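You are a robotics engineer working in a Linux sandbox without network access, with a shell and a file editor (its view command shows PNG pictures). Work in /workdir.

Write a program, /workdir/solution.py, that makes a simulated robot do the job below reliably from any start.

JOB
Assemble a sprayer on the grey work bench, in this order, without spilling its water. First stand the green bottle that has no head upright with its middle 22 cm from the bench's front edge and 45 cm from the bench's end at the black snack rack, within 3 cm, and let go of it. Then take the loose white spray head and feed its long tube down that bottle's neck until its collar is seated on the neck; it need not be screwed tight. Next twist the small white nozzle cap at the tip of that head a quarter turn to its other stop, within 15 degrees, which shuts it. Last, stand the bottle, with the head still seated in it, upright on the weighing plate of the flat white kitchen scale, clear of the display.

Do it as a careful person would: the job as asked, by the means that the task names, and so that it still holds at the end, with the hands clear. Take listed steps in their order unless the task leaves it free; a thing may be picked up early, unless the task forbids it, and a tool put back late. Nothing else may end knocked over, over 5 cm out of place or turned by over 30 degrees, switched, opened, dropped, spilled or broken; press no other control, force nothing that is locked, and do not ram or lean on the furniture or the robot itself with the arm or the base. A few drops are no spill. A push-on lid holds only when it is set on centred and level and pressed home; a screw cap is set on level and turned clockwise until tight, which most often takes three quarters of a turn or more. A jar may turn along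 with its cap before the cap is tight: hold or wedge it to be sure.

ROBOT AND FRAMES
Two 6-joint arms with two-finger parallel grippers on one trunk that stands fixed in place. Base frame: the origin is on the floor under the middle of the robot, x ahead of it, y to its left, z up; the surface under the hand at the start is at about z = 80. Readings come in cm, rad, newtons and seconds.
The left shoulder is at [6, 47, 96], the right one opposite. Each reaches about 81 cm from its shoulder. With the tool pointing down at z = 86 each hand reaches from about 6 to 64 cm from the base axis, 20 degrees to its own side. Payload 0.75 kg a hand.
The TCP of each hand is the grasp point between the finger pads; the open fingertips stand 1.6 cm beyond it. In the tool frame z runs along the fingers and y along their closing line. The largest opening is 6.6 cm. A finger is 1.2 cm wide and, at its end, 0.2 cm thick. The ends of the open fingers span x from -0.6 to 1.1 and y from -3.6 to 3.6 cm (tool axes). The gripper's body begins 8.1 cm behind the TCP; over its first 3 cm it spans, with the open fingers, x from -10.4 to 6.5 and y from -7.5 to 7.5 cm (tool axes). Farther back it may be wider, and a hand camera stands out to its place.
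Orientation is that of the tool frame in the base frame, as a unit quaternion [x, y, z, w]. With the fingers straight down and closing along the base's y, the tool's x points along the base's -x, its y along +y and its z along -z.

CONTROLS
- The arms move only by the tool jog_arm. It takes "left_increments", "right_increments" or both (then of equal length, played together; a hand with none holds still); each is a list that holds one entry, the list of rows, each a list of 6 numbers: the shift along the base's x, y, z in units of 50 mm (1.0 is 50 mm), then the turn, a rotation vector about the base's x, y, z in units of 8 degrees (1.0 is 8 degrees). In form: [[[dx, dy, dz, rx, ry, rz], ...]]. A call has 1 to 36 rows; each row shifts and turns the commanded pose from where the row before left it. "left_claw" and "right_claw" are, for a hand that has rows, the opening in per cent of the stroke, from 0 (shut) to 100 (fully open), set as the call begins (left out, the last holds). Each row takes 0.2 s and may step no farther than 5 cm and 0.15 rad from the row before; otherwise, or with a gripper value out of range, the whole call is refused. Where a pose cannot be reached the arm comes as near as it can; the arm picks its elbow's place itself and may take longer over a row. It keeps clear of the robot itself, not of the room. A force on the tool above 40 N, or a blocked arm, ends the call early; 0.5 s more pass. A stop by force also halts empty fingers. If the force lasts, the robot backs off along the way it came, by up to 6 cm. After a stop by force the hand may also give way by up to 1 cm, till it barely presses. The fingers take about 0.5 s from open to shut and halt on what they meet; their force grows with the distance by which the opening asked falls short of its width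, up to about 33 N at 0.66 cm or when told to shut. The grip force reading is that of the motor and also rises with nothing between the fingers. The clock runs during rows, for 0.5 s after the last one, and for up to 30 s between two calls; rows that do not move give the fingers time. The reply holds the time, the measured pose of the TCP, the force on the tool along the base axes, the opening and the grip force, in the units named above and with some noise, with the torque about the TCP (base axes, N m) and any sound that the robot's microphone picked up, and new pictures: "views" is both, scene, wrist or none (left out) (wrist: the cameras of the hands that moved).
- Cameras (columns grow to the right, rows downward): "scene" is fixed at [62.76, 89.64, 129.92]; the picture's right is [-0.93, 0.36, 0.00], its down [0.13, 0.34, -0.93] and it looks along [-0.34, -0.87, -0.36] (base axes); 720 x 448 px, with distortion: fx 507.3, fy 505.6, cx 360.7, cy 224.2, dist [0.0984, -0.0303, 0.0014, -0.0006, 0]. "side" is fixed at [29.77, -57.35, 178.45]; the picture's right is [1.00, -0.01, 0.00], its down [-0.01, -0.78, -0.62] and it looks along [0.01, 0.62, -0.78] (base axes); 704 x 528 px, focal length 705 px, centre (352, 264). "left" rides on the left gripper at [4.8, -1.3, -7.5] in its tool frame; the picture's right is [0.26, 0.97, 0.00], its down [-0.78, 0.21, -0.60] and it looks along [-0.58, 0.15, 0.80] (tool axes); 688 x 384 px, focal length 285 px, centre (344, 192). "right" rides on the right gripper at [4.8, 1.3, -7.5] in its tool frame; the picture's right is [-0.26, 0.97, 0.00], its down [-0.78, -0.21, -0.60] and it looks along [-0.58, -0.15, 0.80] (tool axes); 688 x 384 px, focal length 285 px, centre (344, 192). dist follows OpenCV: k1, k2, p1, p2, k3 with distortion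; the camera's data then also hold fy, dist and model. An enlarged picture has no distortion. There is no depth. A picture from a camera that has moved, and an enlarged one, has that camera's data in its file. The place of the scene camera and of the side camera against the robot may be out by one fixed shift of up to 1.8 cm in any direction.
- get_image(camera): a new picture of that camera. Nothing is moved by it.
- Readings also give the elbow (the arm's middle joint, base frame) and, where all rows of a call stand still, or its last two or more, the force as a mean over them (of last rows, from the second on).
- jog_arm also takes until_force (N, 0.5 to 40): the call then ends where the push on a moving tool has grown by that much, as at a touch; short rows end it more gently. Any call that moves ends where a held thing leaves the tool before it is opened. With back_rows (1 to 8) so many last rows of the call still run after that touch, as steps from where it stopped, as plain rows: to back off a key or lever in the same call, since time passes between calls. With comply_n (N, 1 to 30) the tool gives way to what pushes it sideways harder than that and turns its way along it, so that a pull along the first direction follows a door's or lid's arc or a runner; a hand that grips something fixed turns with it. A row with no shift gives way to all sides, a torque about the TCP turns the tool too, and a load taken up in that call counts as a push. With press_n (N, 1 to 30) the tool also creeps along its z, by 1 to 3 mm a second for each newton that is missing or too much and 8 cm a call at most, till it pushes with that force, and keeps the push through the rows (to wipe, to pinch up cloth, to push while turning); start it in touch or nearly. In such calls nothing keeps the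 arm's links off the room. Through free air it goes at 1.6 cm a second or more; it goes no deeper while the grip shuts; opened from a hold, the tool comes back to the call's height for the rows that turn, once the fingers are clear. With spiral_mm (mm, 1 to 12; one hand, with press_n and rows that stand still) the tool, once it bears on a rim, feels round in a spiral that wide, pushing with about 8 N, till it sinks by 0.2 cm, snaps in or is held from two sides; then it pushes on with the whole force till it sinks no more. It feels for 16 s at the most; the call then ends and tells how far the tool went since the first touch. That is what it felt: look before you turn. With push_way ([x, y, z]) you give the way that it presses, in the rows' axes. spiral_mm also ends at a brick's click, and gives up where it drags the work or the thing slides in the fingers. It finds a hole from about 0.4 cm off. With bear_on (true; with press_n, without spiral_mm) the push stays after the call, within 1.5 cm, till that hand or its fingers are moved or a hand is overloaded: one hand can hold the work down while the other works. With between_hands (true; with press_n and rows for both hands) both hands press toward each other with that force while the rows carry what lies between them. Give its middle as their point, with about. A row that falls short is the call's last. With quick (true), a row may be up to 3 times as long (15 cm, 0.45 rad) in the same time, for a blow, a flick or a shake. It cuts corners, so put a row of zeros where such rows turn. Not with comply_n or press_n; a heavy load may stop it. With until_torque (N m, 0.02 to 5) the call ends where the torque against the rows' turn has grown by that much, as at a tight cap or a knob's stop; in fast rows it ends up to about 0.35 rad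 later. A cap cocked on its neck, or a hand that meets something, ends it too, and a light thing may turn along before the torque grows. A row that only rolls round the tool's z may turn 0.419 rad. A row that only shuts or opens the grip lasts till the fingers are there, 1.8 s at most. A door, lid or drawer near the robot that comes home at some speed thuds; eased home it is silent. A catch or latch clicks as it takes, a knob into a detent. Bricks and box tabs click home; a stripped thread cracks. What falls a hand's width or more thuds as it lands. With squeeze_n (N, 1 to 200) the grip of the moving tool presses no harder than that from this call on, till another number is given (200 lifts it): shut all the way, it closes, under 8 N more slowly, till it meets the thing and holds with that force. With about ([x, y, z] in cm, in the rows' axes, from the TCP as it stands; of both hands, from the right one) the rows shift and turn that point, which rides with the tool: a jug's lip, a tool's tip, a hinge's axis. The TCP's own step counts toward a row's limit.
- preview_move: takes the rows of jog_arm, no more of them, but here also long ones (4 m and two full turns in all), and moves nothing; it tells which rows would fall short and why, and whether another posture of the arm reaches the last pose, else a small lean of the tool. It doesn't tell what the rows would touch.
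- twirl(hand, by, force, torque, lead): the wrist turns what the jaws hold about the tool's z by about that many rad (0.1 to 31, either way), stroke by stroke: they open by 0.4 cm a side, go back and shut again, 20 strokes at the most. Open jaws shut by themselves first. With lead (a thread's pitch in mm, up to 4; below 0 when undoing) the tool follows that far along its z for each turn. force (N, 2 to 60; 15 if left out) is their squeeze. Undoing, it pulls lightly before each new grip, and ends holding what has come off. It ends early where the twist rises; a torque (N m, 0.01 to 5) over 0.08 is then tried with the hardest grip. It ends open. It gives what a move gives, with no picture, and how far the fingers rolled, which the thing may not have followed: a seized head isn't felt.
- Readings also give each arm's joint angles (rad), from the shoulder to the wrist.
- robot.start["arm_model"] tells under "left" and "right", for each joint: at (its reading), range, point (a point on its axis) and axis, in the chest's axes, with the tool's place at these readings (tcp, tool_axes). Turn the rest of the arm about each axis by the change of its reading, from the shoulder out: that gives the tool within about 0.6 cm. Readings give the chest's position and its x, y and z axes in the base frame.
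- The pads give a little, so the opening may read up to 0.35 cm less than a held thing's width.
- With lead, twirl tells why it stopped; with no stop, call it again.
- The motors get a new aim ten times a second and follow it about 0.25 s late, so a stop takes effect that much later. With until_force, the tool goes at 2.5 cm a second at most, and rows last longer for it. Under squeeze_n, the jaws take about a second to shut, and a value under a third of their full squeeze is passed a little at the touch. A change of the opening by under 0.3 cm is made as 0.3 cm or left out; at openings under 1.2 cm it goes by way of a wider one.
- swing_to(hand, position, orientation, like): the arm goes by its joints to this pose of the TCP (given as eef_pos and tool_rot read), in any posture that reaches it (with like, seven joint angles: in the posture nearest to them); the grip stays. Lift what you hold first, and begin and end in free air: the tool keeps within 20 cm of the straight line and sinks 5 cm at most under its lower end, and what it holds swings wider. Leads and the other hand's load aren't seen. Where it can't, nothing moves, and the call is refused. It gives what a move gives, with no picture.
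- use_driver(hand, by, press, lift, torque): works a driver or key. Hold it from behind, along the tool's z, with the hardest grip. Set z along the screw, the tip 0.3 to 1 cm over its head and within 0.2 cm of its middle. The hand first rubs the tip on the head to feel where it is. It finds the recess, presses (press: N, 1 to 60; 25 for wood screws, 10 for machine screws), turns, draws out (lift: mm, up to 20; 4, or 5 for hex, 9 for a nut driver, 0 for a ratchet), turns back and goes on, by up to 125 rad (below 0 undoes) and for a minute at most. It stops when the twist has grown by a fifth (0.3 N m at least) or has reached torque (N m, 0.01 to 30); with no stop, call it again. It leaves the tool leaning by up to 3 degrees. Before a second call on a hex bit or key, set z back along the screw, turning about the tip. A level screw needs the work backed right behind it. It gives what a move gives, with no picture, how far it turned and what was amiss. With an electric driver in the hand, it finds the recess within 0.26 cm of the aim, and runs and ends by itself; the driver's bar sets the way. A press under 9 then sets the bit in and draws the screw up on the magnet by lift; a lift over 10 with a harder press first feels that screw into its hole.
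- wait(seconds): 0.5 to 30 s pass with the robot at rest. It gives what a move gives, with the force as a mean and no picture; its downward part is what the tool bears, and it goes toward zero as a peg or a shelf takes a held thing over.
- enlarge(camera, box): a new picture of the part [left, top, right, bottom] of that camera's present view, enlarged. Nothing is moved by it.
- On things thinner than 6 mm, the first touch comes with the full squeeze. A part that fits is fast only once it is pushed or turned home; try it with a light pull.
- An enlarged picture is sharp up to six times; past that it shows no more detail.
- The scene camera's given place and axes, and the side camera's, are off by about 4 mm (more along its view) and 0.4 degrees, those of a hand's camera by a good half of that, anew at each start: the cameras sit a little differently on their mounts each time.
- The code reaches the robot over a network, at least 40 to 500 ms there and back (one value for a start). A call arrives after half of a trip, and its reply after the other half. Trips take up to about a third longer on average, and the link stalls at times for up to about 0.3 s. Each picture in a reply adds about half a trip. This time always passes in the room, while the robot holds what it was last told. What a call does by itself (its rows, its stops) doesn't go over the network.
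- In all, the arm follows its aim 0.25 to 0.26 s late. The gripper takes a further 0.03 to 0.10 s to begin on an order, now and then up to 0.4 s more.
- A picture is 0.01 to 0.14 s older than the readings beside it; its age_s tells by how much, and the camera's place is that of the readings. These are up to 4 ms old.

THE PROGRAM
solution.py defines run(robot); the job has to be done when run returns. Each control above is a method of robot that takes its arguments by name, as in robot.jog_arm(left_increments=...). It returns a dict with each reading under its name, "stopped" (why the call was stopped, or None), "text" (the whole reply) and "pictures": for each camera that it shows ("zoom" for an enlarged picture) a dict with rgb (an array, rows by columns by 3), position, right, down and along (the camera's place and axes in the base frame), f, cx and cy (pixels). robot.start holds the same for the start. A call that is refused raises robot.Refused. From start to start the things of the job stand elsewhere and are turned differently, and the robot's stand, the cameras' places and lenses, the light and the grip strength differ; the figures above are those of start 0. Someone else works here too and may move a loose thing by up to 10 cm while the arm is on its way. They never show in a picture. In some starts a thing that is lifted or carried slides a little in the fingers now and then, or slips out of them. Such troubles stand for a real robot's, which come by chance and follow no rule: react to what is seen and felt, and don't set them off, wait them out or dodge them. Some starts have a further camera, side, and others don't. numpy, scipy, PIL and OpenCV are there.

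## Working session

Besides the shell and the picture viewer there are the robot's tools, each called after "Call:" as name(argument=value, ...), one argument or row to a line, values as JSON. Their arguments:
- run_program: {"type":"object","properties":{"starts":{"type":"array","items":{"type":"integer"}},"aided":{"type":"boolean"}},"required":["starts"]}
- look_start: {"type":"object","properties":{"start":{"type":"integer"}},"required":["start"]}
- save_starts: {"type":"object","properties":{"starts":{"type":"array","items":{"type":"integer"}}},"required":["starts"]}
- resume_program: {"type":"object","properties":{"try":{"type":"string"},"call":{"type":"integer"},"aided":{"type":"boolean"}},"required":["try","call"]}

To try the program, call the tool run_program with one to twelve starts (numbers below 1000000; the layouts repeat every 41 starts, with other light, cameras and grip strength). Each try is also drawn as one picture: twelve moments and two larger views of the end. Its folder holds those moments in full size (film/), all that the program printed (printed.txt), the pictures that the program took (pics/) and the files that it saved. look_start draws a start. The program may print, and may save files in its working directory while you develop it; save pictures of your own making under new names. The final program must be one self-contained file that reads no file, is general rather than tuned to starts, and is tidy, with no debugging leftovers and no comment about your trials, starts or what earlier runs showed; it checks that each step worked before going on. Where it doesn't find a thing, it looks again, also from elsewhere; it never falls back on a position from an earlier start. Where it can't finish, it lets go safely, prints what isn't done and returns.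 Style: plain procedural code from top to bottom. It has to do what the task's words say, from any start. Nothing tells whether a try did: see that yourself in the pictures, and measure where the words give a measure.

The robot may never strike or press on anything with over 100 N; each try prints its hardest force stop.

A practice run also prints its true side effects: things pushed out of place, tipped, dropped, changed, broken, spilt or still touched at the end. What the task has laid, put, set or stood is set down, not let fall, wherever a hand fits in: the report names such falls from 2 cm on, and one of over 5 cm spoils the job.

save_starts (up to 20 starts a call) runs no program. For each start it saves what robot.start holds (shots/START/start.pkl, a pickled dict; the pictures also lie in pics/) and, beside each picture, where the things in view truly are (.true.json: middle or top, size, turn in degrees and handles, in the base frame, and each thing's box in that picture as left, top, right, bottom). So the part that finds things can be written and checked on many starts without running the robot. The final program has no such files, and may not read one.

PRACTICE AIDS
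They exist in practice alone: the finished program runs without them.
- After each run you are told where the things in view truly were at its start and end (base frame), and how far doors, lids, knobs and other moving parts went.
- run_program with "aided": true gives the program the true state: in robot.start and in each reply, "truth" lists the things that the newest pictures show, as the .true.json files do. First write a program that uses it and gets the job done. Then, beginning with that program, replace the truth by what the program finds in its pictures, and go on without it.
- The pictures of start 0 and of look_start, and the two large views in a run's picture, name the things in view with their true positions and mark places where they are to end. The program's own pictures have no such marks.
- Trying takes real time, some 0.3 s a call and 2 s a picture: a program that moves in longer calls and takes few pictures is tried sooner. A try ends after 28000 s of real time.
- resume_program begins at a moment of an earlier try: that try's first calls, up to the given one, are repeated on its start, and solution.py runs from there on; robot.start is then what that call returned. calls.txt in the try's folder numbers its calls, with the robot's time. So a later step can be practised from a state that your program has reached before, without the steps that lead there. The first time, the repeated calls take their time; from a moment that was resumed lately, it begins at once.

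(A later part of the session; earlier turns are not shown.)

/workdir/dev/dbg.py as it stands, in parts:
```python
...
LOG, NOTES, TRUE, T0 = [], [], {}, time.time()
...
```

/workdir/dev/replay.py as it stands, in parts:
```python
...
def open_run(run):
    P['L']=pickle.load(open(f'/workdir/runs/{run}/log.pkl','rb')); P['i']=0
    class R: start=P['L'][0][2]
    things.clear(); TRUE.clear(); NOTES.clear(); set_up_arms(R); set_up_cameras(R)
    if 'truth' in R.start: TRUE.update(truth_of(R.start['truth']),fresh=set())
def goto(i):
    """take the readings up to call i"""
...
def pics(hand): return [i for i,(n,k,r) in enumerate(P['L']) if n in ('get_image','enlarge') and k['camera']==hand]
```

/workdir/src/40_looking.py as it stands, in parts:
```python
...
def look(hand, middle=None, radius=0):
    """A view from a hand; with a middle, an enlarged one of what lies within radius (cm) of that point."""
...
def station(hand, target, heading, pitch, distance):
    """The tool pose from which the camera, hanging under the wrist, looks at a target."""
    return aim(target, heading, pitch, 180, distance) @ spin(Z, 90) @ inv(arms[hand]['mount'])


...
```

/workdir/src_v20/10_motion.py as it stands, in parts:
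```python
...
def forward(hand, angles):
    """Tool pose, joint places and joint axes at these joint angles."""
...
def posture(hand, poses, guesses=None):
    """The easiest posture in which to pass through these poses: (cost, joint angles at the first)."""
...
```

```bash
cd /workdir; cat src/70_finish.py src/90_run.py; cat dev/build.sh dev/dbg.py dev/replay.py dev/n.sh dev/sum.py
```

```text
# ---------------------------------------------------------------- step 3: shutting the nozzle

# How far (degrees) the hand turns the nozzle, and the line between the middles of the fingers' ends that it turns about.
TWIST, PADS = 102, frame(0.35 * X)


def assembled():
    """The sprayer as one thing, where its bottle and head were last seen."""
    return body(SPRAYER, over_neck(bearing(things['head']['pose'][:3, 0]), 0), STANDING)


def twisted(pose, degrees):
    return pose @ PADS @ spin(Z, degrees) @ inv(PADS)


def plan_twist(pose):
    """The left hand's path onto the nozzle of a sprayer at this pose and through the twist: (cost, path, joint angles)."""
    paths = []
    for roll in (-35, -10):
        start = pose @ aim([7.15, 0, 5.3], 180, 0, roll) @ inv(PADS)
        paths.append(approach('left', start) + approach('left', twisted(start, TWIST))[::-1])
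    return easiest('left', paths, [things['room']])


def grasps_from_behind(sprayer, height):
    """Poses in which the right hand may take the sprayer at this height over its foot, under the hood and clear of the trigger."""
    point = carry(sprayer['pose'], (height - SEAT) * Z)
    headings = outward('right', point) + np.arange(-50, 51, 10)
    poses = [aim(point, heading, pitch, 180) for heading in headings for pitch in (14, 24)
             if abs(wrap(heading - bearing(sprayer['pose'][:3, 0]))) < 95]
    return [pose for pose in poses if clearance(pose, [sprayer]) > 0.7]


def take_collar(sprayer, path, angles):
    if close_in('right', sprayer, inv(sprayer['pose']) @ path[2], STANDING, path, angles, width=5.3):
        grip('right', 0, 30)
    check('collar')  # dev
    return holds('right', COLLAR_WIDTH)


def leave_collar():
    """Open the right hand and draw it out level, so that the fingers don't catch under the hood."""
    grip('right', 5.6)
    glide('right', [frame(-7 * unit(tool('right')[:3, 2] * (1, 1, 0))) @ tool('right')], pace=1)
    withdraw('right', 1)


def is_shut(sprayer):
    """Whether the left hand's camera sees the rib on the nozzle cap at the side, where it is when the nozzle is shut."""
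    view = look('left', carry(sprayer['pose'], [6, 0, 5.3]), 2)
    caps = [body([NOZZLE], sprayer['pose'] @ frame([0, y, z]), (0.5,) * 6) for y in (-0.5, 0, 0.5) for z in (-0.5, 0, 0.5)]
    sighting = max((fit([dict(view, eye=dict(view['eye']))], [cap], (0.3, 0.3, 0.2, 0.1, 0.1))[0] for cap in caps), key=merit)
    view, axis = sighting['view'], sighting['thing']['pose'] @ frame(5.3 * Z)
    angles = bearing(carry(inv(axis), camera_of(view)[:3, 3])[1:]) + np.arange(-58, 59)
    mantle = [[[x, 0.77 * np.cos(a), 0.77 * np.sin(a)] for a in np.radians(angles)] for x in np.arange(5.4, 6.75, 0.04)]
    unrolled = cv2.remap(view['shades'][..., 0], project(view, carry(axis, mantle))[0].astype(np.float32), None, cv2.INTER_LINEAR)
    # The rib shows as fine lines along the cap that end in a small spot.
    across, smooth = unrolled[:18].mean(0), gaussian_filter(unrolled, (1, 2.5))
    lines = gaussian_filter(abs(across - gaussian_filter(across, 2.5)), 4)
    before, middle, after = smooth[13:-10], smooth[18:-5], smooth[23:]
    ribs = lines * abs(middle - np.clip(middle, np.minimum(before, after), np.maximum(before, after))).max(0)
    note('rib', angles[ribs.argmax()], 100 * ribs.max() ** .5, ribs.max() / (1e-9 + ribs[abs(angles - angles[ribs.argmax()]) > 16].max()), merit(sighting))  # dev
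    return ribs.max() > 0.001 and abs(angles[ribs.argmax()]) < 11


def shut_nozzle(attempt):
    if attempt and not ({'head', 'bottle'} <= survey(attempt) and (sits_level() or seat_head(0))):
        return False
    sprayer = assembled()
    _, path, angles = plan_twist(sprayer['pose'])
    obstacles = [things['room'], sprayer] + [hand_body('left', pose) for pose in path]
    _, hold_path, hold_angles = easiest('right', [approach('right', pose) for pose in grasps_from_behind(sprayer, SEAT + 0.65)], obstacles)
    note('plan twist', angles, 'hold', _, hold_angles)  # dev
    if angles is None or hold_angles is None or not swing('left', path[0], angles):
        return False
    grasp, shut = inv(sprayer['pose']) @ path[2], False
    if take_collar(sprayer, hold_path, hold_angles) and close_in('left', sprayer, grasp, STANDING, path, angles, [hand_body('right')], 3.4):
        grip('left', 0, 12)
        check('nozzle gripped')  # dev
        if holds('left', NOZZLE_WIDTH):
            glide('left', [twisted(tool('left'), TWIST * part / 3) for part in (1, 2, 3)], free=False)
        grip('left', 3.0)
        glide('left', [backed(tool('left'), 3)], pace=1)
        shut = is_shut(sprayer)
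        check('nozzle left')  # dev
    withdraw('left', 6)
    leave_collar()
    return shut


# ---------------------------------------------------------------- step 4: onto the scale

# How high (cm) over its foot the bottle is held, how much narrower it gets there for each cm, and how high it is carried over the plate.
SHOULDER, TAPER, CARRY = 10.7, 0.8, 1.7


def off_plate(sprayer, pose, spread, others=()):
    """The way (cm) from the sprayer, expected at this pose, to the middle of the weighing plate; None if either isn't seen."""
    scale = things['scale']
    expect(sprayer, pose, spread)
    expect(scale, scale['pose'], STANDING)
    for turn in (0, 15, -15):
        view = observe('left', scale['prior'][:3, 3] + 7 * Z, turn)
        pairs = [(sprayer, sight(view, sprayer, 5, others))]
        pairs.append((scale, sight(view, scale, 12, [sprayer, *others], [spin(Z, angle) for angle in range(-30, 31, 10)])))
        sightings = reconcile(pairs)
        record('plate', sightings)  # dev
        if len(sightings) == 2:
            return (scale['pose'][:3, 3] - sprayer['pose'][:3, 3]) * (1, 1, 0)
    return None


def carry_over(sprayer, goal):
    """Lift the sprayer, bring it over the middle of the plate while the grip is firm and set it down; returns where it stands."""
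    in_hand, width = inv(tool('right')) @ sprayer['pose'], opening('right')
    place = lifted(sprayer['pose'], goal[2, 3] - sprayer['pose'][2, 3])
    for leg in range(4):
        move('right', lifted(goal if leg else place, CARRY) @ inv(in_hand), 0.6, 0.35, 1.2 if leg else 0.6)
        check('lifted')  # dev
        if opening('right') < width - 0.5:
            break
        if leg:
            way = off_plate(sprayer, tool('right') @ in_hand, (3, 3, 0.5, 3, 3, 8), [hand_body('right')])
            note('way', way)  # dev
            if way is None or norm(way) < 1.5:
                break
            goal = frame(way) @ goal
    pose = lifted(tool('right') @ in_hand, (opening('right') - width) / TAPER)
    place = frame(ground(pose[:3, 3]) + SEAT * Z) @ spin(Z, bearing(pose[:3, 0]))
    glide('right', [lifted(tool('right'), min(0, place[2, 3] - 0.8 - pose[2, 3]))], pace=0.4, free=False)
    check('down')  # dev
    # Take the press off the joints, so that the hand doesn't sink when it opens.
    nudge('right', np.zeros(6))
    check('eased')  # dev
    return place


def stand_on_scale(attempt):
    if not survey_scale(attempt) or not (sits_level() or seat_head(attempt + 1) and survey_scale(attempt)):
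        return False
    sprayer = assembled()
    foot, plate_top = things['bottle']['pose'][:3, 3], things['scale']['pose'][:3, 3] + PLATE * Z
    paths, penalties = [], []
    for start in grasps_from_behind(sprayer, SHOULDER):
        for turn in (-50, -25, 0):
            end = frame(plate_top) @ spin(Z, turn) @ frame(-foot) @ start
            paths.append(approach('right', start) + [lifted(start, PLATE + CARRY)] + approach('right', end, 8)[::-1])
            penalties.append(1 - start[:3, 2] @ sprayer['pose'][:3, 0] - turn / 200)
    _, path, angles = easiest('right', paths, [things['room']], penalties=penalties)
    note('plan carry', _, angles)  # dev
    if angles is None:
        return False
    goal, place = path[4] @ inv(path[2]) @ sprayer['pose'], None
    if close_in('right', sprayer, inv(sprayer['pose']) @ path[2], STANDING, path, angles):
        grip('right', 0, 30)
    check('shoulder')  # dev
    if holds('right', SHOULDER_WIDTH):
        place = carry_over(sprayer, goal)
    grip('right', 6.6)
    check('opened')  # dev
    withdraw('right')
    way = None if place is None else off_plate(sprayer, place, STANDING)
    note('way', way)  # dev
    check('final')  # dev
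    return way is not None and norm(way) < 2.8


# ---------------------------------------------------------------- the job

STEPS = [(stand_bottle, 'stand the bottle at its place'), (seat_head, 'seat the head in the bottle'),
         (shut_nozzle, 'shut the nozzle'), (stand_on_scale, 'stand the sprayer on the scale')]


def run(robot):
    set_up_arms(robot)
    set_up_cameras(robot)
    for i, (step, _) in enumerate(STEPS):
        if not any(step(attempt) for attempt in range(4)):
            print('Not done:', '; '.join(text for _, text in STEPS[i:]))
            return
#!/bin/sh
# dev build by default; "final" strips the development lines
cd /workdir
if [ "$1" = final ]; then cat src/*.py | grep -v '# dev$' > solution.py; else cat src/*.py dev/dbg.py $2 > solution.py; fi
python3 -m pyflakes solution.py 2>/dev/null; python3 -c "import solution"; wc -l solution.py
# ---- development only
import pickle, time, sys, os
np.set_printoptions(precision=2, suppress=True, linewidth=220)
LOG, NOTES, TRUE, T0 = [], [], {}, time.time()
_call = call
def truth_of(t):
    T = {}
    for x in t: T.setdefault(x['name'], []).append(x)
    o = {}
    if 'green spray bottle' in T:
        b = T['green spray bottle'][0]; o['bottle'] = frame(np.array(b['centre']) - [0, 0, 7.1]); o['tilt'] = b['tilt']
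    if "green bottle's nozzle" in T:
        n = T["green bottle's nozzle"][0]; o['nozzle'] = n['now']
        tr = [a for a in T.get('trigger', []) if norm(np.array(a['pivot']) - n['pivot']) < 3]
        if tr:
            x = unit(n['axis']); y = np.array(tr[0]['axis'], float); y = unit(y - x * (x @ y))
            o['head'] = frame(n['pivot'], np.c_[x, y, np.cross(x, y)]) @ frame([-5.5, 0, -5.3])
    if 'kitchen scale pan' in T: o['scale'] = frame(np.array(T['kitchen scale pan'][0]['top']) - [0, 0, 1.8])
    if "strip for the arms' bases" in T:
        s = T["strip for the arms' bases"][0]['top']; o['corner'] = np.array([s[0] - 13, s[1] + 75, 80.])
    return o
def call(name, **kw):
    r = _call(name, **kw)
    if 'truth' in r:
        t = truth_of(r['truth']); TRUE.update(t); TRUE['fresh'] = set(t)
    LOG.append((name, kw, r))
    return r
def note(*a):
    NOTES.append('[%d t=%.0f r=%.0f] ' % (len(LOG) - 1, now['reading']['time_s'], time.time() - T0) + ' '.join('%.2f' % x if isinstance(x, float) else str(x) for x in a))
def err(a, b): return np.r_[a[:3, 3] - b[:3, 3], np.degrees(turn_of(a @ inv(b)))].round(1)
def draw(view, sightings, out=480):
    im = (255 * (view['rgb'][..., ::-1] / 255.) ** .7).astype(np.uint8)
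    for s in sightings:
        for p, w in zip(project(view, carry(s['thing']['pose'], s['points']))[0][::2], s['weights'][::2]):
            cv2.circle(im, (int(p[0] * 8), int(p[1] * 8)), 7, (0, 255, 255) if w > .3 else (0, 0, 255), -1, cv2.LINE_AA, 3)
    return im
NAMES = {id(BOTTLE): 'bottle', id(HEAD): 'head', id(SCALE): 'scale', id(EDGE): 'edge', id(SPRAYER): 'sprayer'}
def record(tag, sightings):
    ss = [s for s in sightings if len(s['points'])]; txt = []
    for s in ss:
        n = NAMES.get(id(s['thing']['parts']), '?'); t = TRUE.get('head' if n == 'sprayer' else n)
        txt.append('%s %.2f/%d' % (n, merit(s), len(s['points'])) + (' %s' % err(s['thing']['pose'], t) if t is not None and len(ss) == 1 else ''))
    if len(ss) == 1: txt.append('eye %s' % err(ss[0]['view']['eye']['pose'], ss[0]['view']['eye']['prior']))
    note('see', tag + ':', *txt)
    if len(sightings) > 1 or not tag.startswith(('survey ', 'watch ')):
        for k, v in enumerate({id(s['view']): s['view'] for s in ss}.values()):
            cv2.imwrite('o%03d_%s_%d.jpg' % (len(LOG) - 1, tag.replace(' ', '_'), k), draw(v, [s for s in ss if s['view'] is v]))
def check(tag, spot=None):
    r = now['reading']; txt = ['w %.2f %.2f' % (opening('left'), opening('right')), 'F', np.round(r['left_contact_force']), np.round(r['right_contact_force'])]
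    if 'bottle' in TRUE:
        txt += ['z %.2f' % tool('right')[2, 3]] * (tag in ('lifted', 'down', 'shoulder', 'eased', 'opened')) + ['TRUE bottle', TRUE['bottle'][:3, 3], 'tilt', TRUE['tilt']]
        if spot is not None and 'corner' in TRUE: txt += ['spot err', spot - TRUE['corner'] - [22, -45, 0], 'bottle-spot', TRUE['bottle'][:3, 3] - TRUE['corner'] - [22, -45, 0]]
        if 'head' in TRUE and tag in ('watch', 'seated', 'final', 'peck', 'collar', 'lifted', 'down', 'shoulder', 'eased', 'opened'):
            d = TRUE['head'][:3, 3] - TRUE['bottle'][:3, 3]
            txt += ['rel', d - SEAT * Z, 'fit-true', things['head']['pose'][:3, 3] - things['bottle']['pose'][:3, 3] - d, err(things['head']['pose'], TRUE['head'])[3:], '' if 'head' in TRUE['fresh'] else 'STALE']
        elif 'head' in TRUE and 'head' in tag: txt += ['tcp in head', carry(inv(TRUE['head']), tool('left')[:3, 3])]
        if 'nozzle' in TRUE and ('nozzle' in tag or tag == 'final'): txt += ['nozzle', TRUE['nozzle']]
        if 'scale' in TRUE and tag == 'final': txt += ['bottle-pan', TRUE['bottle'][:3, 3] - TRUE['scale'][:3, 3]]
    note('check', tag, *txt)
_run = run
def run(robot):
    LOG.append(('start', {}, robot.start))
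    if 'truth' in robot.start: TRUE.update(truth_of(robot.start['truth']), fresh=set())
    try: _run(robot)
    except Exception:
        import traceback; NOTES.append(traceback.format_exc()); raise
    finally:
        pickle.dump(LOG, open('log.pkl', 'wb')); open('notes.txt', 'w').write('\n'.join(NOTES) + '\n')
"""exec this: loads the current source and lets its functions run on a recorded try."""
import sys,glob,json,os,tempfile
for f in sorted(glob.glob('/workdir/src/*.py'))+['/workdir/dev/dbg.py']: exec(open(f).read())
sys.path.insert(0,'/workdir/dev')
from mont import mont
os.makedirs('/tmp/rep',exist_ok=True); os.chdir('/tmp/rep')
P={}
def open_run(run):
    P['L']=pickle.load(open(f'/workdir/runs/{run}/log.pkl','rb')); P['i']=0
    class R: start=P['L'][0][2]
    things.clear(); TRUE.clear(); NOTES.clear(); set_up_arms(R); set_up_cameras(R)
    if 'truth' in R.start: TRUE.update(truth_of(R.start['truth']),fresh=set())
def goto(i):
    """take the readings up to call i"""
    while P['i']<i:
        P['i']+=1; n,k,r=P['L'][P['i']]
        if 'left_eef_pos' in r:
            for h in HANDS: take_readings(h,r)
        if 'truth' in r:
            t=truth_of(r['truth']); TRUE.update(t); TRUE['fresh']=set(t)
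    LOG[:]=[0]*(P['i']+1)
def call(name,**kw):
    if name not in ('get_image','enlarge'): return {'stopped':None}
    i=next(i for i in range(P['i']+1,len(P['L'])) if P['L'][i][0] in ('get_image','enlarge') and P['L'][i][1]['camera']==kw['camera'])
    goto(i); r=P['L'][i][2]; p=next(iter(r['pictures'].values())); return dict(r,pictures={'zoom':p,kw['camera']:p})
def glide(*a,**k): return None
def swing(*a,**k): return True
def show(*skip):
    for n in NOTES:
        if not any(s in n for s in skip): print(n[:230])
    NOTES.clear()
def pics(hand): return [i for i,(n,k,r) in enumerate(P['L']) if n in ('get_image','enlarge') and k['camera']==hand]
#!/bin/sh
# n.sh RUN [from to]: short notes
grep -v -e creep -e 'see survey [a-z]' -e 'see watch bottle' -e learnt $FILTER /workdir/runs/$1/notes.txt | sed -e 's/np.float64//g; s/array//g; s/\([0-9]\.[0-9][0-9]\)[0-9]*/\1/g; s/  */ /g; s/ F \[[^]]*\] \[[^]]*\]//; s/ r=[0-9]*//' | sed -n "${2:-1},${3:-999}p" | cut -c1-${W:-210}
"""sum.py RUN_PREFIX: one line a try, from its notes."""
import sys,glob,re,os
for d in sorted(glob.glob(f'/workdir/runs/{sys.argv[1]}_*')):
    if not os.path.exists(d+'/notes.txt'): print(d,'no notes'); continue
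    t=open(d+'/notes.txt').read(); c=lambda s:t.count(s)
    g=lambda p:' '.join(re.sub(r'\s+',' ',x) for x in re.findall(p,t))
    print(os.path.basename(d),'tries b/h/n/s',c('plan bottle'),c('plan head'),c('plan twist'),c('plan carry'),'lay',c('plan lay'),'surv',c('see survey:'),'feed',c('] feed'),'peck',c('check peck'),'wfail',c('watch failed'),'stop',c('] stopped'),'ref',c('swing refused'),
      '| neck',g(r'check grip w (\S+)'),'noz',g(r'nozzle gripped w (\S+)'),'sh',g(r'check (?:shoulder|eased) w \S+ (\S+)'),'rib',g(r'\] rib (\S+ \S+)'),'| spot',g(r'check placed.*bottle-spot (\[[^]]*\])'),'pan',g(r'bottle-pan (\[[^]]*\])'),open(d+'/printed.txt').read().strip()[:60],'TRACEBACK'*c('Traceback'))
```

```bash
cd /workdir; ls runs | tail -40; ls shots | wc -l; cat dev/t17.py dev/t35.py dev/mont.py; df -h . | tail -1
```

```text
015_start2
015_start22
015_start4
016_start0
016_start2
016_start22
016_start3
016_start4
016_start8
017_start0
017_start2
017_start22
017_start37
017_start4
017_start8
018_start4
019_start37
020_start100
020_start102
020_start103
020_start104
020_start105
020_start106
020_start107
020_start108
020_start109
020_start110
020_start111
021_start106
022_start112
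022_start113
022_start114
022_start115
022_start116
022_start117
022_start118
022_start119
022_start120
022_start121
022_start122
45
import sys
exec(open('/workdir/dev/replay.py').read())
run,a,b=sys.argv[1],int(sys.argv[2]),int(sys.argv[3]); hand=sys.argv[4] if len(sys.argv)>4 else 'right'
open_run(run)
for i in range(a,b+1):
    goto(i); n,k,r=P['L'][i]
    if hand+'_eef_pos' not in r: print(i,n,k.get('camera')); continue
    rows=np.array(k.get(hand+'_increments',[[[0]*6]])[0])
    print(i,n,'rows',len(rows),(rows.sum(0)*[5,5,5,8,8,8]).round(1),k.get(hand+'_claw',''),'pos',r[hand+'_eef_pos'],'F',r[hand+'_contact_force'],'T',r[hand+'_wrist_torque'],'w',r[hand+'_gripper_width'],'gf',r[hand+'_grip_force'],'|',TRUE['bottle'][:3,3],TRUE['tilt'],r['stopped'] or '')
import sys
RUN,calls=sys.argv[1],list(map(int,sys.argv[2:]))
exec(open('/workdir/dev/replay.py').read())
open_run(RUN); tiles=[]
for i in calls:
    p=next(iter(P['L'][i][2]['pictures'].values()))
    im=(255*(p['rgb'][...,::-1]/255.)**.7).astype(np.uint8); im=cv2.resize(im,None,fx=384/im.shape[0],fy=384/im.shape[0],interpolation=cv2.INTER_AREA)
    im=np.pad(im,((0,0),(0,688-im.shape[1]),(0,0))); cv2.putText(im,str(i),(4,16),0,.6,(0,255,255)); tiles.append(im)
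if len(tiles)%2: tiles.append(0*tiles[0])
cv2.imwrite('/tmp/m.png',np.vstack([np.hstack(tiles[k:k+2]) for k in range(0,len(tiles),2)]))
import cv2,sys,numpy as np
def mont(files,out,cols=3,w=660,labels=None):
    ims=[]
    for i,f in enumerate(files):
        im=cv2.imread(f) if isinstance(f,str) else f
        h=int(im.shape[0]*w/im.shape[1])
        im=cv2.resize(im,(w,h),interpolation=cv2.INTER_AREA if w<im.shape[1] else cv2.INTER_CUBIC)
        lab=labels[i] if labels else (f[-40:] if isinstance(f,str) else str(i))
        cv2.putText(im,lab,(5,15),0,0.5,(0,255,255),1)
        ims.append(im)
    H=max(i.shape[0] for i in ims)
    ims=[np.pad(i,((0,H-i.shape[0]),(0,0),(0,0))) for i in ims]
    while len(ims)%cols: ims.append(np.zeros_like(ims[0]))
    cv2.imwrite(out,np.vstack([np.hstack(ims[i:i+cols]) for i in range(0,len(ims),cols)]))
if __name__=='__main__':
    mont(sys.argv[4:],sys.argv[1],int(sys.argv[2]),int(sys.argv[3]))
/dev/vda        252G  4.5G   77G   6% /
```

```bash
cd /workdir; cat > dev/t36.py <<'EOF'
import sys
exec(open('/workdir/dev/replay.py').read())
tiles=[]
for RUN in sys.argv[1:]:
    open_run(RUN)
    i=pics('left')[2]; goto(i-1); v=look('left')
    im=(255*(v['rgb'][...,::-1]/255.)**.7).astype(np.uint8).copy()
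    c=TRUE.get('corner')
    cv2.putText(im,RUN+' %s'%c,(4,16),0,.6,(0,255,255))
    tiles.append(im)
if len(tiles)%2: tiles.append(0*tiles[0])
cv2.imwrite('/tmp/m.png',np.vstack([np.hstack(tiles[k:k+2]) for k in range(0,len(tiles),2)]))
EOF
python3 dev/t36.py 022_start112 022_start113 022_start118 022_start119 022_start120 022_start121; python3 dev/sum.py 022; grep -h "survey end\|survey front" runs/022_*/notes.txt | head -70
```

```text
022_start112 tries b/h/n/s 1 1 1 1 lay 0 surv 3 feed 2 peck 2 wfail 0 stop 0 ref 0 | neck 2.49 noz 1.47 sh 5.39 5.38 rib -0.73 17.96167 | spot [ 0.7 -0.9 0. ] pan [ 1.1 -0.3 1.8]  
022_start113 tries b/h/n/s 1 1 1 1 lay 0 surv 3 feed 3 peck 1 wfail 0 stop 0 ref 1 | neck 2.34 noz 1.46 sh 5.38 5.38 rib -2.80 18.664404 | spot [0. 0. 0.] pan [ 0.4 -0.1 1.8]  
022_start114 tries b/h/n/s 1 1 1 2 lay 1 surv 6 feed 3 peck 1 wfail 0 stop 1 ref 0 | neck 2.54 noz 1.44 sh 5.03 0.00 4.91 4.64 rib 1.33 11.961792 | spot [ 0.4 -0.6 0. ] pan [ 4.6 17.2 0. ] [-0.3 0.6 1.8]  
022_start115 tries b/h/n/s 1 1 1 1 lay 1 surv 5 feed 3 peck 16 wfail 0 stop 0 ref 0 | neck 2.46 noz 1.43 sh 5.48 5.48 rib 0.94 6.184065 | spot [ 1. -0.5 0. ] pan [ 0.5 -0.1 1.8]  
022_start116 tries b/h/n/s 1 1 1 1 lay 0 surv 4 feed 3 peck 3 wfail 0 stop 0 ref 0 | neck 2.44 noz 1.39 sh 5.28 5.25 rib 3.26 8.907366 | spot [ 0.2 -1.1 0. ] pan [0.8 0. 1.8]  
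022_start117 tries b/h/n/s 1 1 1 1 lay 0 surv 3 feed 2 peck 1 wfail 0 stop 0 ref 0 | neck 2.52 noz 1.38 sh 5.42 5.41 rib 1.75 9.599919 | spot [-0.2 -1. 0. ] pan [0.3 0.6 1.8]  
022_start118 tries b/h/n/s 1 1 1 1 lay 0 surv 3 feed 2 peck 3 wfail 0 stop 0 ref 0 | neck 2.47 noz 1.44 sh 5.42 5.42 rib -1.24 17.356428 | spot [0.1 0.5 0. ] pan [0.7 0. 1.8]  
022_start119 tries b/h/n/s 1 1 1 1 lay 1 surv 5 feed 3 peck 3 wfail 0 stop 0 ref 1 | neck 2.44 noz 1.49 sh 5.25 5.25 rib 1.95 11.847629 | spot [0.2 2.9 0. ] pan [ 0.3 -0.4 1.8]  
022_start120 tries b/h/n/s 1 1 1 1 lay 1 surv 4 feed 2 peck 4 wfail 0 stop 0 ref 0 | neck 2.44 noz 1.44 sh 5.40 5.40 rib 1.43 11.451286 | spot [ 0. -0.8 0. ] pan [ 0.3 -0.1 1.8]  
022_start121 tries b/h/n/s 1 4 0 0 lay 0 surv 4 feed 21 peck 0 wfail 8 stop 0 ref 8 | neck 2.43 noz  sh  rib  | spot [-0.6 -0.9 0. ] pan  Not done: seat the head in the bottle; shut the nozzle; stan 
022_start122 tries b/h/n/s 1 1 1 1 lay 0 surv 3 feed 3 peck 5 wfail 0 stop 0 ref 0 | neck 2.36 noz 1.48 sh 5.40 5.20 rib -1.22 13.349795 | spot [-0.5 0.2 0. ] pan [0. 0.4 1.8]  
[7 t=9 r=106] see survey front: edge 0.62/88 eye [-0.1 -0.  -0.   0.1  0.2 -0.3]
[7 t=9 r=110] see survey front: edge 0.70/135 eye [ 0.1  0.   0.  -0.1 -0.1  0.2]
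[7 t=9 r=115] see survey front: edge 0.70/123 eye [-0.   0.  -0.   0.1  0.   0.3]
[7 t=9 r=119] see survey end: edge 0.44/81 eye [ 0.  -0.   0.  -0.1 -0.  -0.1]
[7 t=9 r=105] see survey front: edge 0.75/137 eye [-0.1 -0.  -0.   0.   0.2 -0.3]
[7 t=9 r=110] see survey front: edge 0.76/150 eye [ 0.1  0.   0.  -0.  -0.1  0.2]
[7 t=9 r=116] see survey front: edge 0.53/50 eye [ 0.  -0.1  0.  -0.1 -0.1 -0.3]
[7 t=9 r=122] see survey end: edge 0.69/86 eye [ 0.  -0.1  0.  -0.2 -0.1 -0.4]
[7 t=8 r=103] see survey front: edge 0.66/136 eye [ 0.1  0.   0.  -0.  -0.2  0.4]
[7 t=8 r=106] see survey front: edge 0.64/150 eye [-0. -0. -0. -0.  0. -0.]
[7 t=8 r=108] see survey front: edge 0.46/72 eye [ 0.   0.   0.   0.  -0.   0.1]
[7 t=8 r=109] see survey end: edge 0.45/65 eye [ 0.1 -0.2  0.1 -0.4 -0.4 -0.8]
[43 t=100 r=295] see survey front: edge 0.66/120 eye [ 0.   0.  -0.  -0.  -0.   0.1]
[43 t=100 r=299] see survey front: edge 0.70/150 eye [ 0.  0.  0. -0. -0.  0.]
[43 t=100 r=302] see survey front: edge 0.33/38 eye [-0.   0.  -0.   0.   0.   0.1]
[43 t=100 r=304] see survey end: edge 0.49/61 eye [ 0. -0.  0. -0. -0. -0.]
[7 t=8 r=102] see survey front: edge 0.59/75 eye [ 0.  0. -0.  0. -0. -0.]
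[7 t=8 r=107] see survey front: edge 0.67/115 eye [ 0.  0.  0.  0. -0. -0.]
[7 t=8 r=111] see survey front: edge 0.74/150 eye [-0.   0.1 -0.   0.   0.1  0.5]
[7 t=8 r=116] see survey end: edge 0.32/54 eye [-0.1  0.2 -0.   0.5  0.3  1. ]
[14 t=39 r=175] see survey front: edge 0.51/57 eye [ 0.1  0.   0.  -0.1 -0.2  0.4]
[14 t=39 r=177] see survey front: edge 0.64/96 eye [-0.1  0.  -0.1  0.2  0.3 -0.5]
[14 t=39 r=180] see survey front: edge 0.58/69 eye [ 0.   0.   0.   0.  -0.   0.1]
[14 t=39 r=182] see survey end: edge 0.39/79 eye [ 0.1 -0.1  0.  -0.3 -0.3 -0.5]
[52 t=129 r=407] see survey front: edge 0.61/74 eye [-0.  -0.  -0.   0.   0.  -0.1]
[52 t=129 r=410] see survey front: edge 0.70/116 eye [ 0.  0.  0.  0. -0.  0.]
[52 t=129 r=412] see survey front: edge 0.74/150 eye [-0.   0.  -0.   0.   0.   0.1]
[52 t=129 r=414] see survey end: edge 0.34/61 eye [ 0. -0.  0. -0. -0. -0.]
[7 t=10 r=66] see survey front: edge 0.55/105 eye [ 0.1  0.   0.  -0.1 -0.2  0.4]
[7 t=10 r=72] see survey front: edge 0.64/150 eye [ 0.   0.   0.  -0.  -0.1  0.1]
[7 t=10 r=78] see survey front: edge 0.54/130 eye [ 0.  0.  0.  0. -0.  0.]
[7 t=10 r=83] see survey end: edge 0.28/55 eye [ 0.1 -0.1  0.  -0.3 -0.2 -0.6]
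[14 t=43 r=173] see survey front: edge 0.47/86 eye [ 0.  0.  0. -0. -0.  0.]
[14 t=43 r=174] see survey front: edge 0.60/135 eye [ 0.  0.  0. -0. -0.  0.]
[14 t=43 r=175] see survey front: edge 0.28/56 eye [-0.1  0.1 -0.   0.1  0.2  0.8]
[14 t=43 r=176] see survey end: edge 0.37/89 eye [ 0.2 -0.2  0.1 -0.4 -0.6 -0.9]
[7 t=10 r=108] see survey front: edge 0.70/136 eye [ 0.   0.   0.  -0.  -0.1  0.1]
[7 t=10 r=112] see survey front: edge 0.71/150 eye [ 0.   0.   0.  -0.  -0.1  0.1]
[7 t=10 r=117] see survey front: edge 0.33/38 eye [-0.1  0.4 -0.   0.9  0.4  2.1]
[7 t=10 r=121] see survey end: edge 0.52/64 eye [ 0. -0. -0. -0. -0. -0.]
[7 t=10 r=56] see survey front: edge 0.60/74 eye [ 0.   0.   0.  -0.  -0.1  0.1]
[7 t=10 r=61] see survey front: edge 0.67/115 eye [ 0.  -0.   0.  -0.  -0.1  0.1]
[7 t=10 r=65] see survey front: edge 0.71/150 eye [-0.   0.1 -0.   0.   0.1  0.4]
[7 t=10 r=69] see survey end: edge 0.33/61 eye [ 0.1 -0.2  0.  -0.5 -0.3 -0.9]
[7 t=8 r=102] see survey front: edge 0.64/76 eye [-0.   0.  -0.   0.1  0.  -0.1]
[7 t=8 r=106] see survey front: edge 0.70/116 eye [-0.   0.  -0.   0.1  0.1 -0.2]
[7 t=8 r=110] see survey front: edge 0.77/150 eye [-0.   0.  -0.   0.   0.   0.3]
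[7 t=8 r=112] see survey end: edge 0.33/63 eye [-0.   0.  -0.   0.   0.   0.1]
[14 t=39 r=174] see survey front: edge 0.56/59 eye [ 0.1  0.   0.  -0.1 -0.2  0.3]
[14 t=39 r=176] see survey front: edge 0.67/98 eye [-0.   0.  -0.   0.1  0.  -0.1]
[14 t=39 r=178] see survey front: edge 0.63/75 eye [-0.   0.  -0.   0.   0.1  0.4]
[14 t=39 r=179] see survey end: edge 0.33/51 eye [-0.   0.  -0.   0.1  0.   0.1]
[57 t=139 r=391] see survey front: edge 0.63/75 eye [ 0.  0.  0. -0. -0.  0.]
[57 t=139 r=394] see survey front: edge 0.72/116 eye [ 0.  0.  0. -0. -0.  0.]
[57 t=139 r=397] see survey front: edge 0.76/150 eye [ 0. -0.  0. -0. -0. -0.]
[57 t=139 r=399] see survey end: edge 0.39/67 eye [ 0. -0.  0. -0. -0. -0.]
[7 t=8 r=103] see survey front: edge 0.78/115 eye [ 0.   0.   0.  -0.  -0.1  0.2]
[7 t=8 r=109] see survey front: edge 0.80/150 eye [-0.1 -0.  -0.   0.1  0.2 -0.3]
[7 t=8 r=114] see survey front: edge 0.68/75 eye [ 0.  -0.   0.  -0.1 -0.  -0.2]
[7 t=8 r=121] see survey end: edge 0.74/99 eye [ 0.1 -0.2  0.  -0.3 -0.2 -0.7]
[53 t=113 r=334] see survey front: edge 0.80/136 eye [-0. -0.  0.  0.  0. -0.]
[53 t=113 r=337] see survey front: edge 0.81/150 eye [-0. -0.  0.  0.  0. -0.]
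[53 t=113 r=341] see survey front: edge 0.56/43 eye [-0.  0. -0.  0.  0.  0.]
[53 t=113 r=343] see survey end: edge 0.71/80 eye [-0.   0.  -0.   0.   0.   0.1]
[7 t=9 r=96] see survey front: edge 0.74/126 eye [ 0.1  0.   0.  -0.1 -0.2  0.3]
[7 t=9 r=102] see survey front: edge 0.76/130 eye [-0.   0.  -0.   0.   0.  -0.1]
[7 t=9 r=107] see survey front: edge 0.53/58 eye [ 0.  -0.   0.  -0.1 -0.  -0.3]
[7 t=9 r=112] see survey end: edge 0.33/59 eye [ 0.  -0.   0.  -0.1 -0.  -0.1]
[87 t=221 r=644] see survey front: edge 0.74/123 eye [ 0.1  0.1  0.1  0.  -0.4  0.8]
[87 t=221 r=645] see survey front: edge 0.75/132 eye [-0.   0.  -0.   0.   0.  -0.1]
```

View /tmp/m.png

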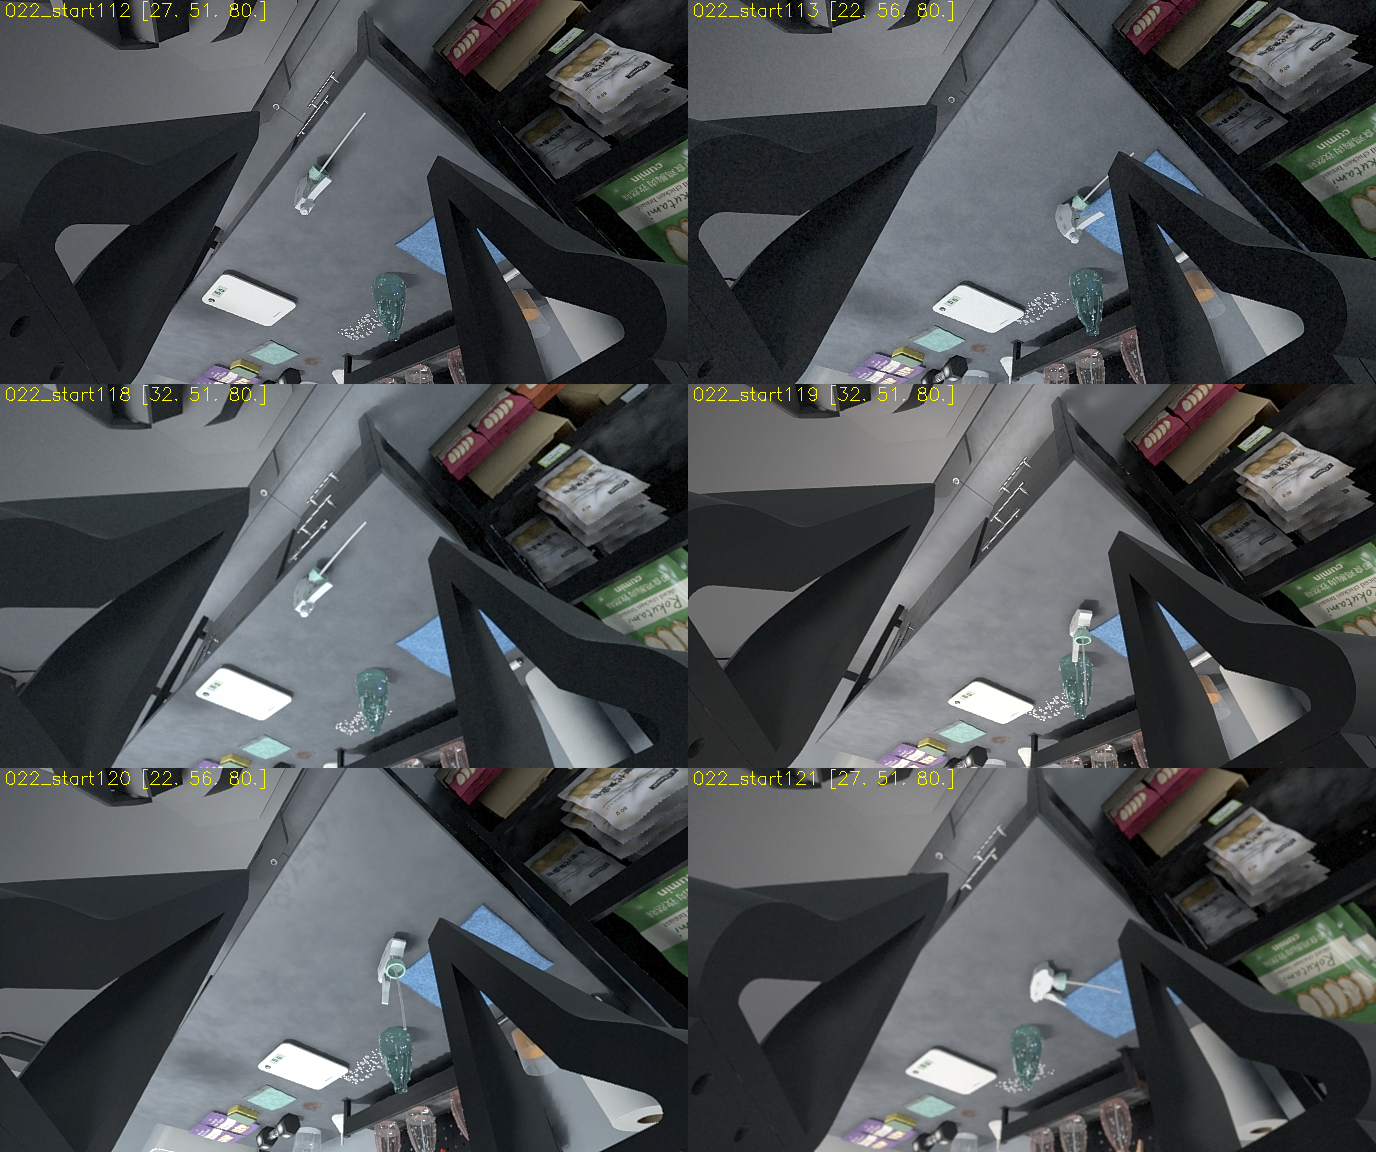

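```bash
cd /workdir; sed -i "s/i=pics('left')\[2\]/i=pics('left')[int(os.environ.get('K',2))]/" dev/t36.py; K=0 python3 dev/t36.py 022_start112 022_start113 022_start119 022_start116; cat > dev/t37.py <<'EOF'
import sys
exec(open('/workdir/dev/replay.py').read())
open_run('022_start119')
for x,y,h in [(10,30,0),(10,8,0),(19,58,-50),(16,36,35),(18,34,30),(20,34,35),(20,30,35),(22,30,40),(24,32,40),(20,38,25),(14,38,20),(14,36,25),(12,36,20)]:
    p=station('left',[x,y,124],h,50,0); c,a=posture('left',[p]); 
    print(x,y,h,'cost %.2f'%c,a,'tcp',p[:3,3], 'wrist',None if a is None else forward('left',a)[1][4], 'elbow',None if a is None else forward('left',a)[1][2])
EOF
python3 dev/t37.py
```

```text
10 30 0 cost 0.11 [ 1.13 -0.49  1.68 -0.06  1.93  0.85] tcp [ 15.32  29.77 116.55] wrist [ 14.12  29.75 136.49] elbow [  2.28  54.95 125.32]
10 8 0 cost 1.05 [ 1.37  0.24  0.89 -0.06  2.    1.08] tcp [ 15.32   7.77 116.55] wrist [ 14.12   7.75 136.49] elbow [  8.63  34.34 123.73]
19 58 -50 cost 0.40 [-0.46 -0.54  1.71  0.06  1.96 -1.57] tcp [ 22.24  53.77 116.55] wrist [ 21.45  54.68 136.49] elbow [ -3.28  42.39 124.79]
16 36 35 cost 0.26 [ 0.58 -0.57  1.73 -0.06  1.96  0.91] tcp [ 20.49  38.86 116.55] wrist [ 19.52  38.16 136.49] elbow [ -3.46  53.21 124.43]
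18 34 30 cost 0.10 [ 0.62 -0.48  1.67 -0.06  1.93  0.86] tcp [ 22.72  36.46 116.55] wrist [ 21.69  35.84 136.49] elbow [ -1.    52.   125.36]
20 34 35 cost 0.08 [ 0.55 -0.44  1.64 -0.06  1.92  0.88] tcp [ 24.49  36.86 116.55] wrist [ 23.52  36.16 136.5 ] elbow [ -0.27  50.9  125.69]
20 30 35 cost 0.07 [ 0.7  -0.37  1.59 -0.06  1.91  1.03] tcp [ 24.49  32.86 116.55] wrist [ 23.51  32.16 136.49] elbow [  2.04  50.37 126.15]
22 30 40 cost 0.07 [ 0.65 -0.33  1.55 -0.06  1.9   1.06] tcp [ 26.23  33.24 116.55] wrist [ 25.31  32.45 136.49] elbow [  2.78  49.45 126.33]
24 32 40 cost 0.06 [ 0.53 -0.31  1.54 -0.06  1.89  0.95] tcp [ 28.23  35.24 116.55] wrist [ 27.31  34.45 136.49] elbow [  2.98  48.8  126.4 ]
20 38 25 cost 0.10 [ 0.4  -0.48  1.67 -0.05  1.91  0.56] tcp [ 24.92  40.04 116.55] wrist [ 23.83  39.51 136.49] elbow [ -1.85  50.31 125.39]
14 38 20 cost 0.34 [ 0.58 -0.63  1.76 -0.05  1.97  0.65] tcp [ 19.08  39.6  116.55] wrist [ 17.95  39.17 136.49] elbow [ -4.76  54.07 123.76]
14 36 25 cost 0.31 [ 0.68 -0.6   1.75 -0.06  1.97  0.83] tcp [ 18.92  38.04 116.55] wrist [ 17.84  37.51 136.49] elbow [ -3.46  54.61 124.09]
12 36 20 cost 0.43 [ 0.78 -0.64  1.77 -0.06  1.99  0.84] tcp [ 17.08  37.6  116.55] wrist [ 15.95  37.17 136.49] elbow [ -3.32  56.23 123.64]
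```

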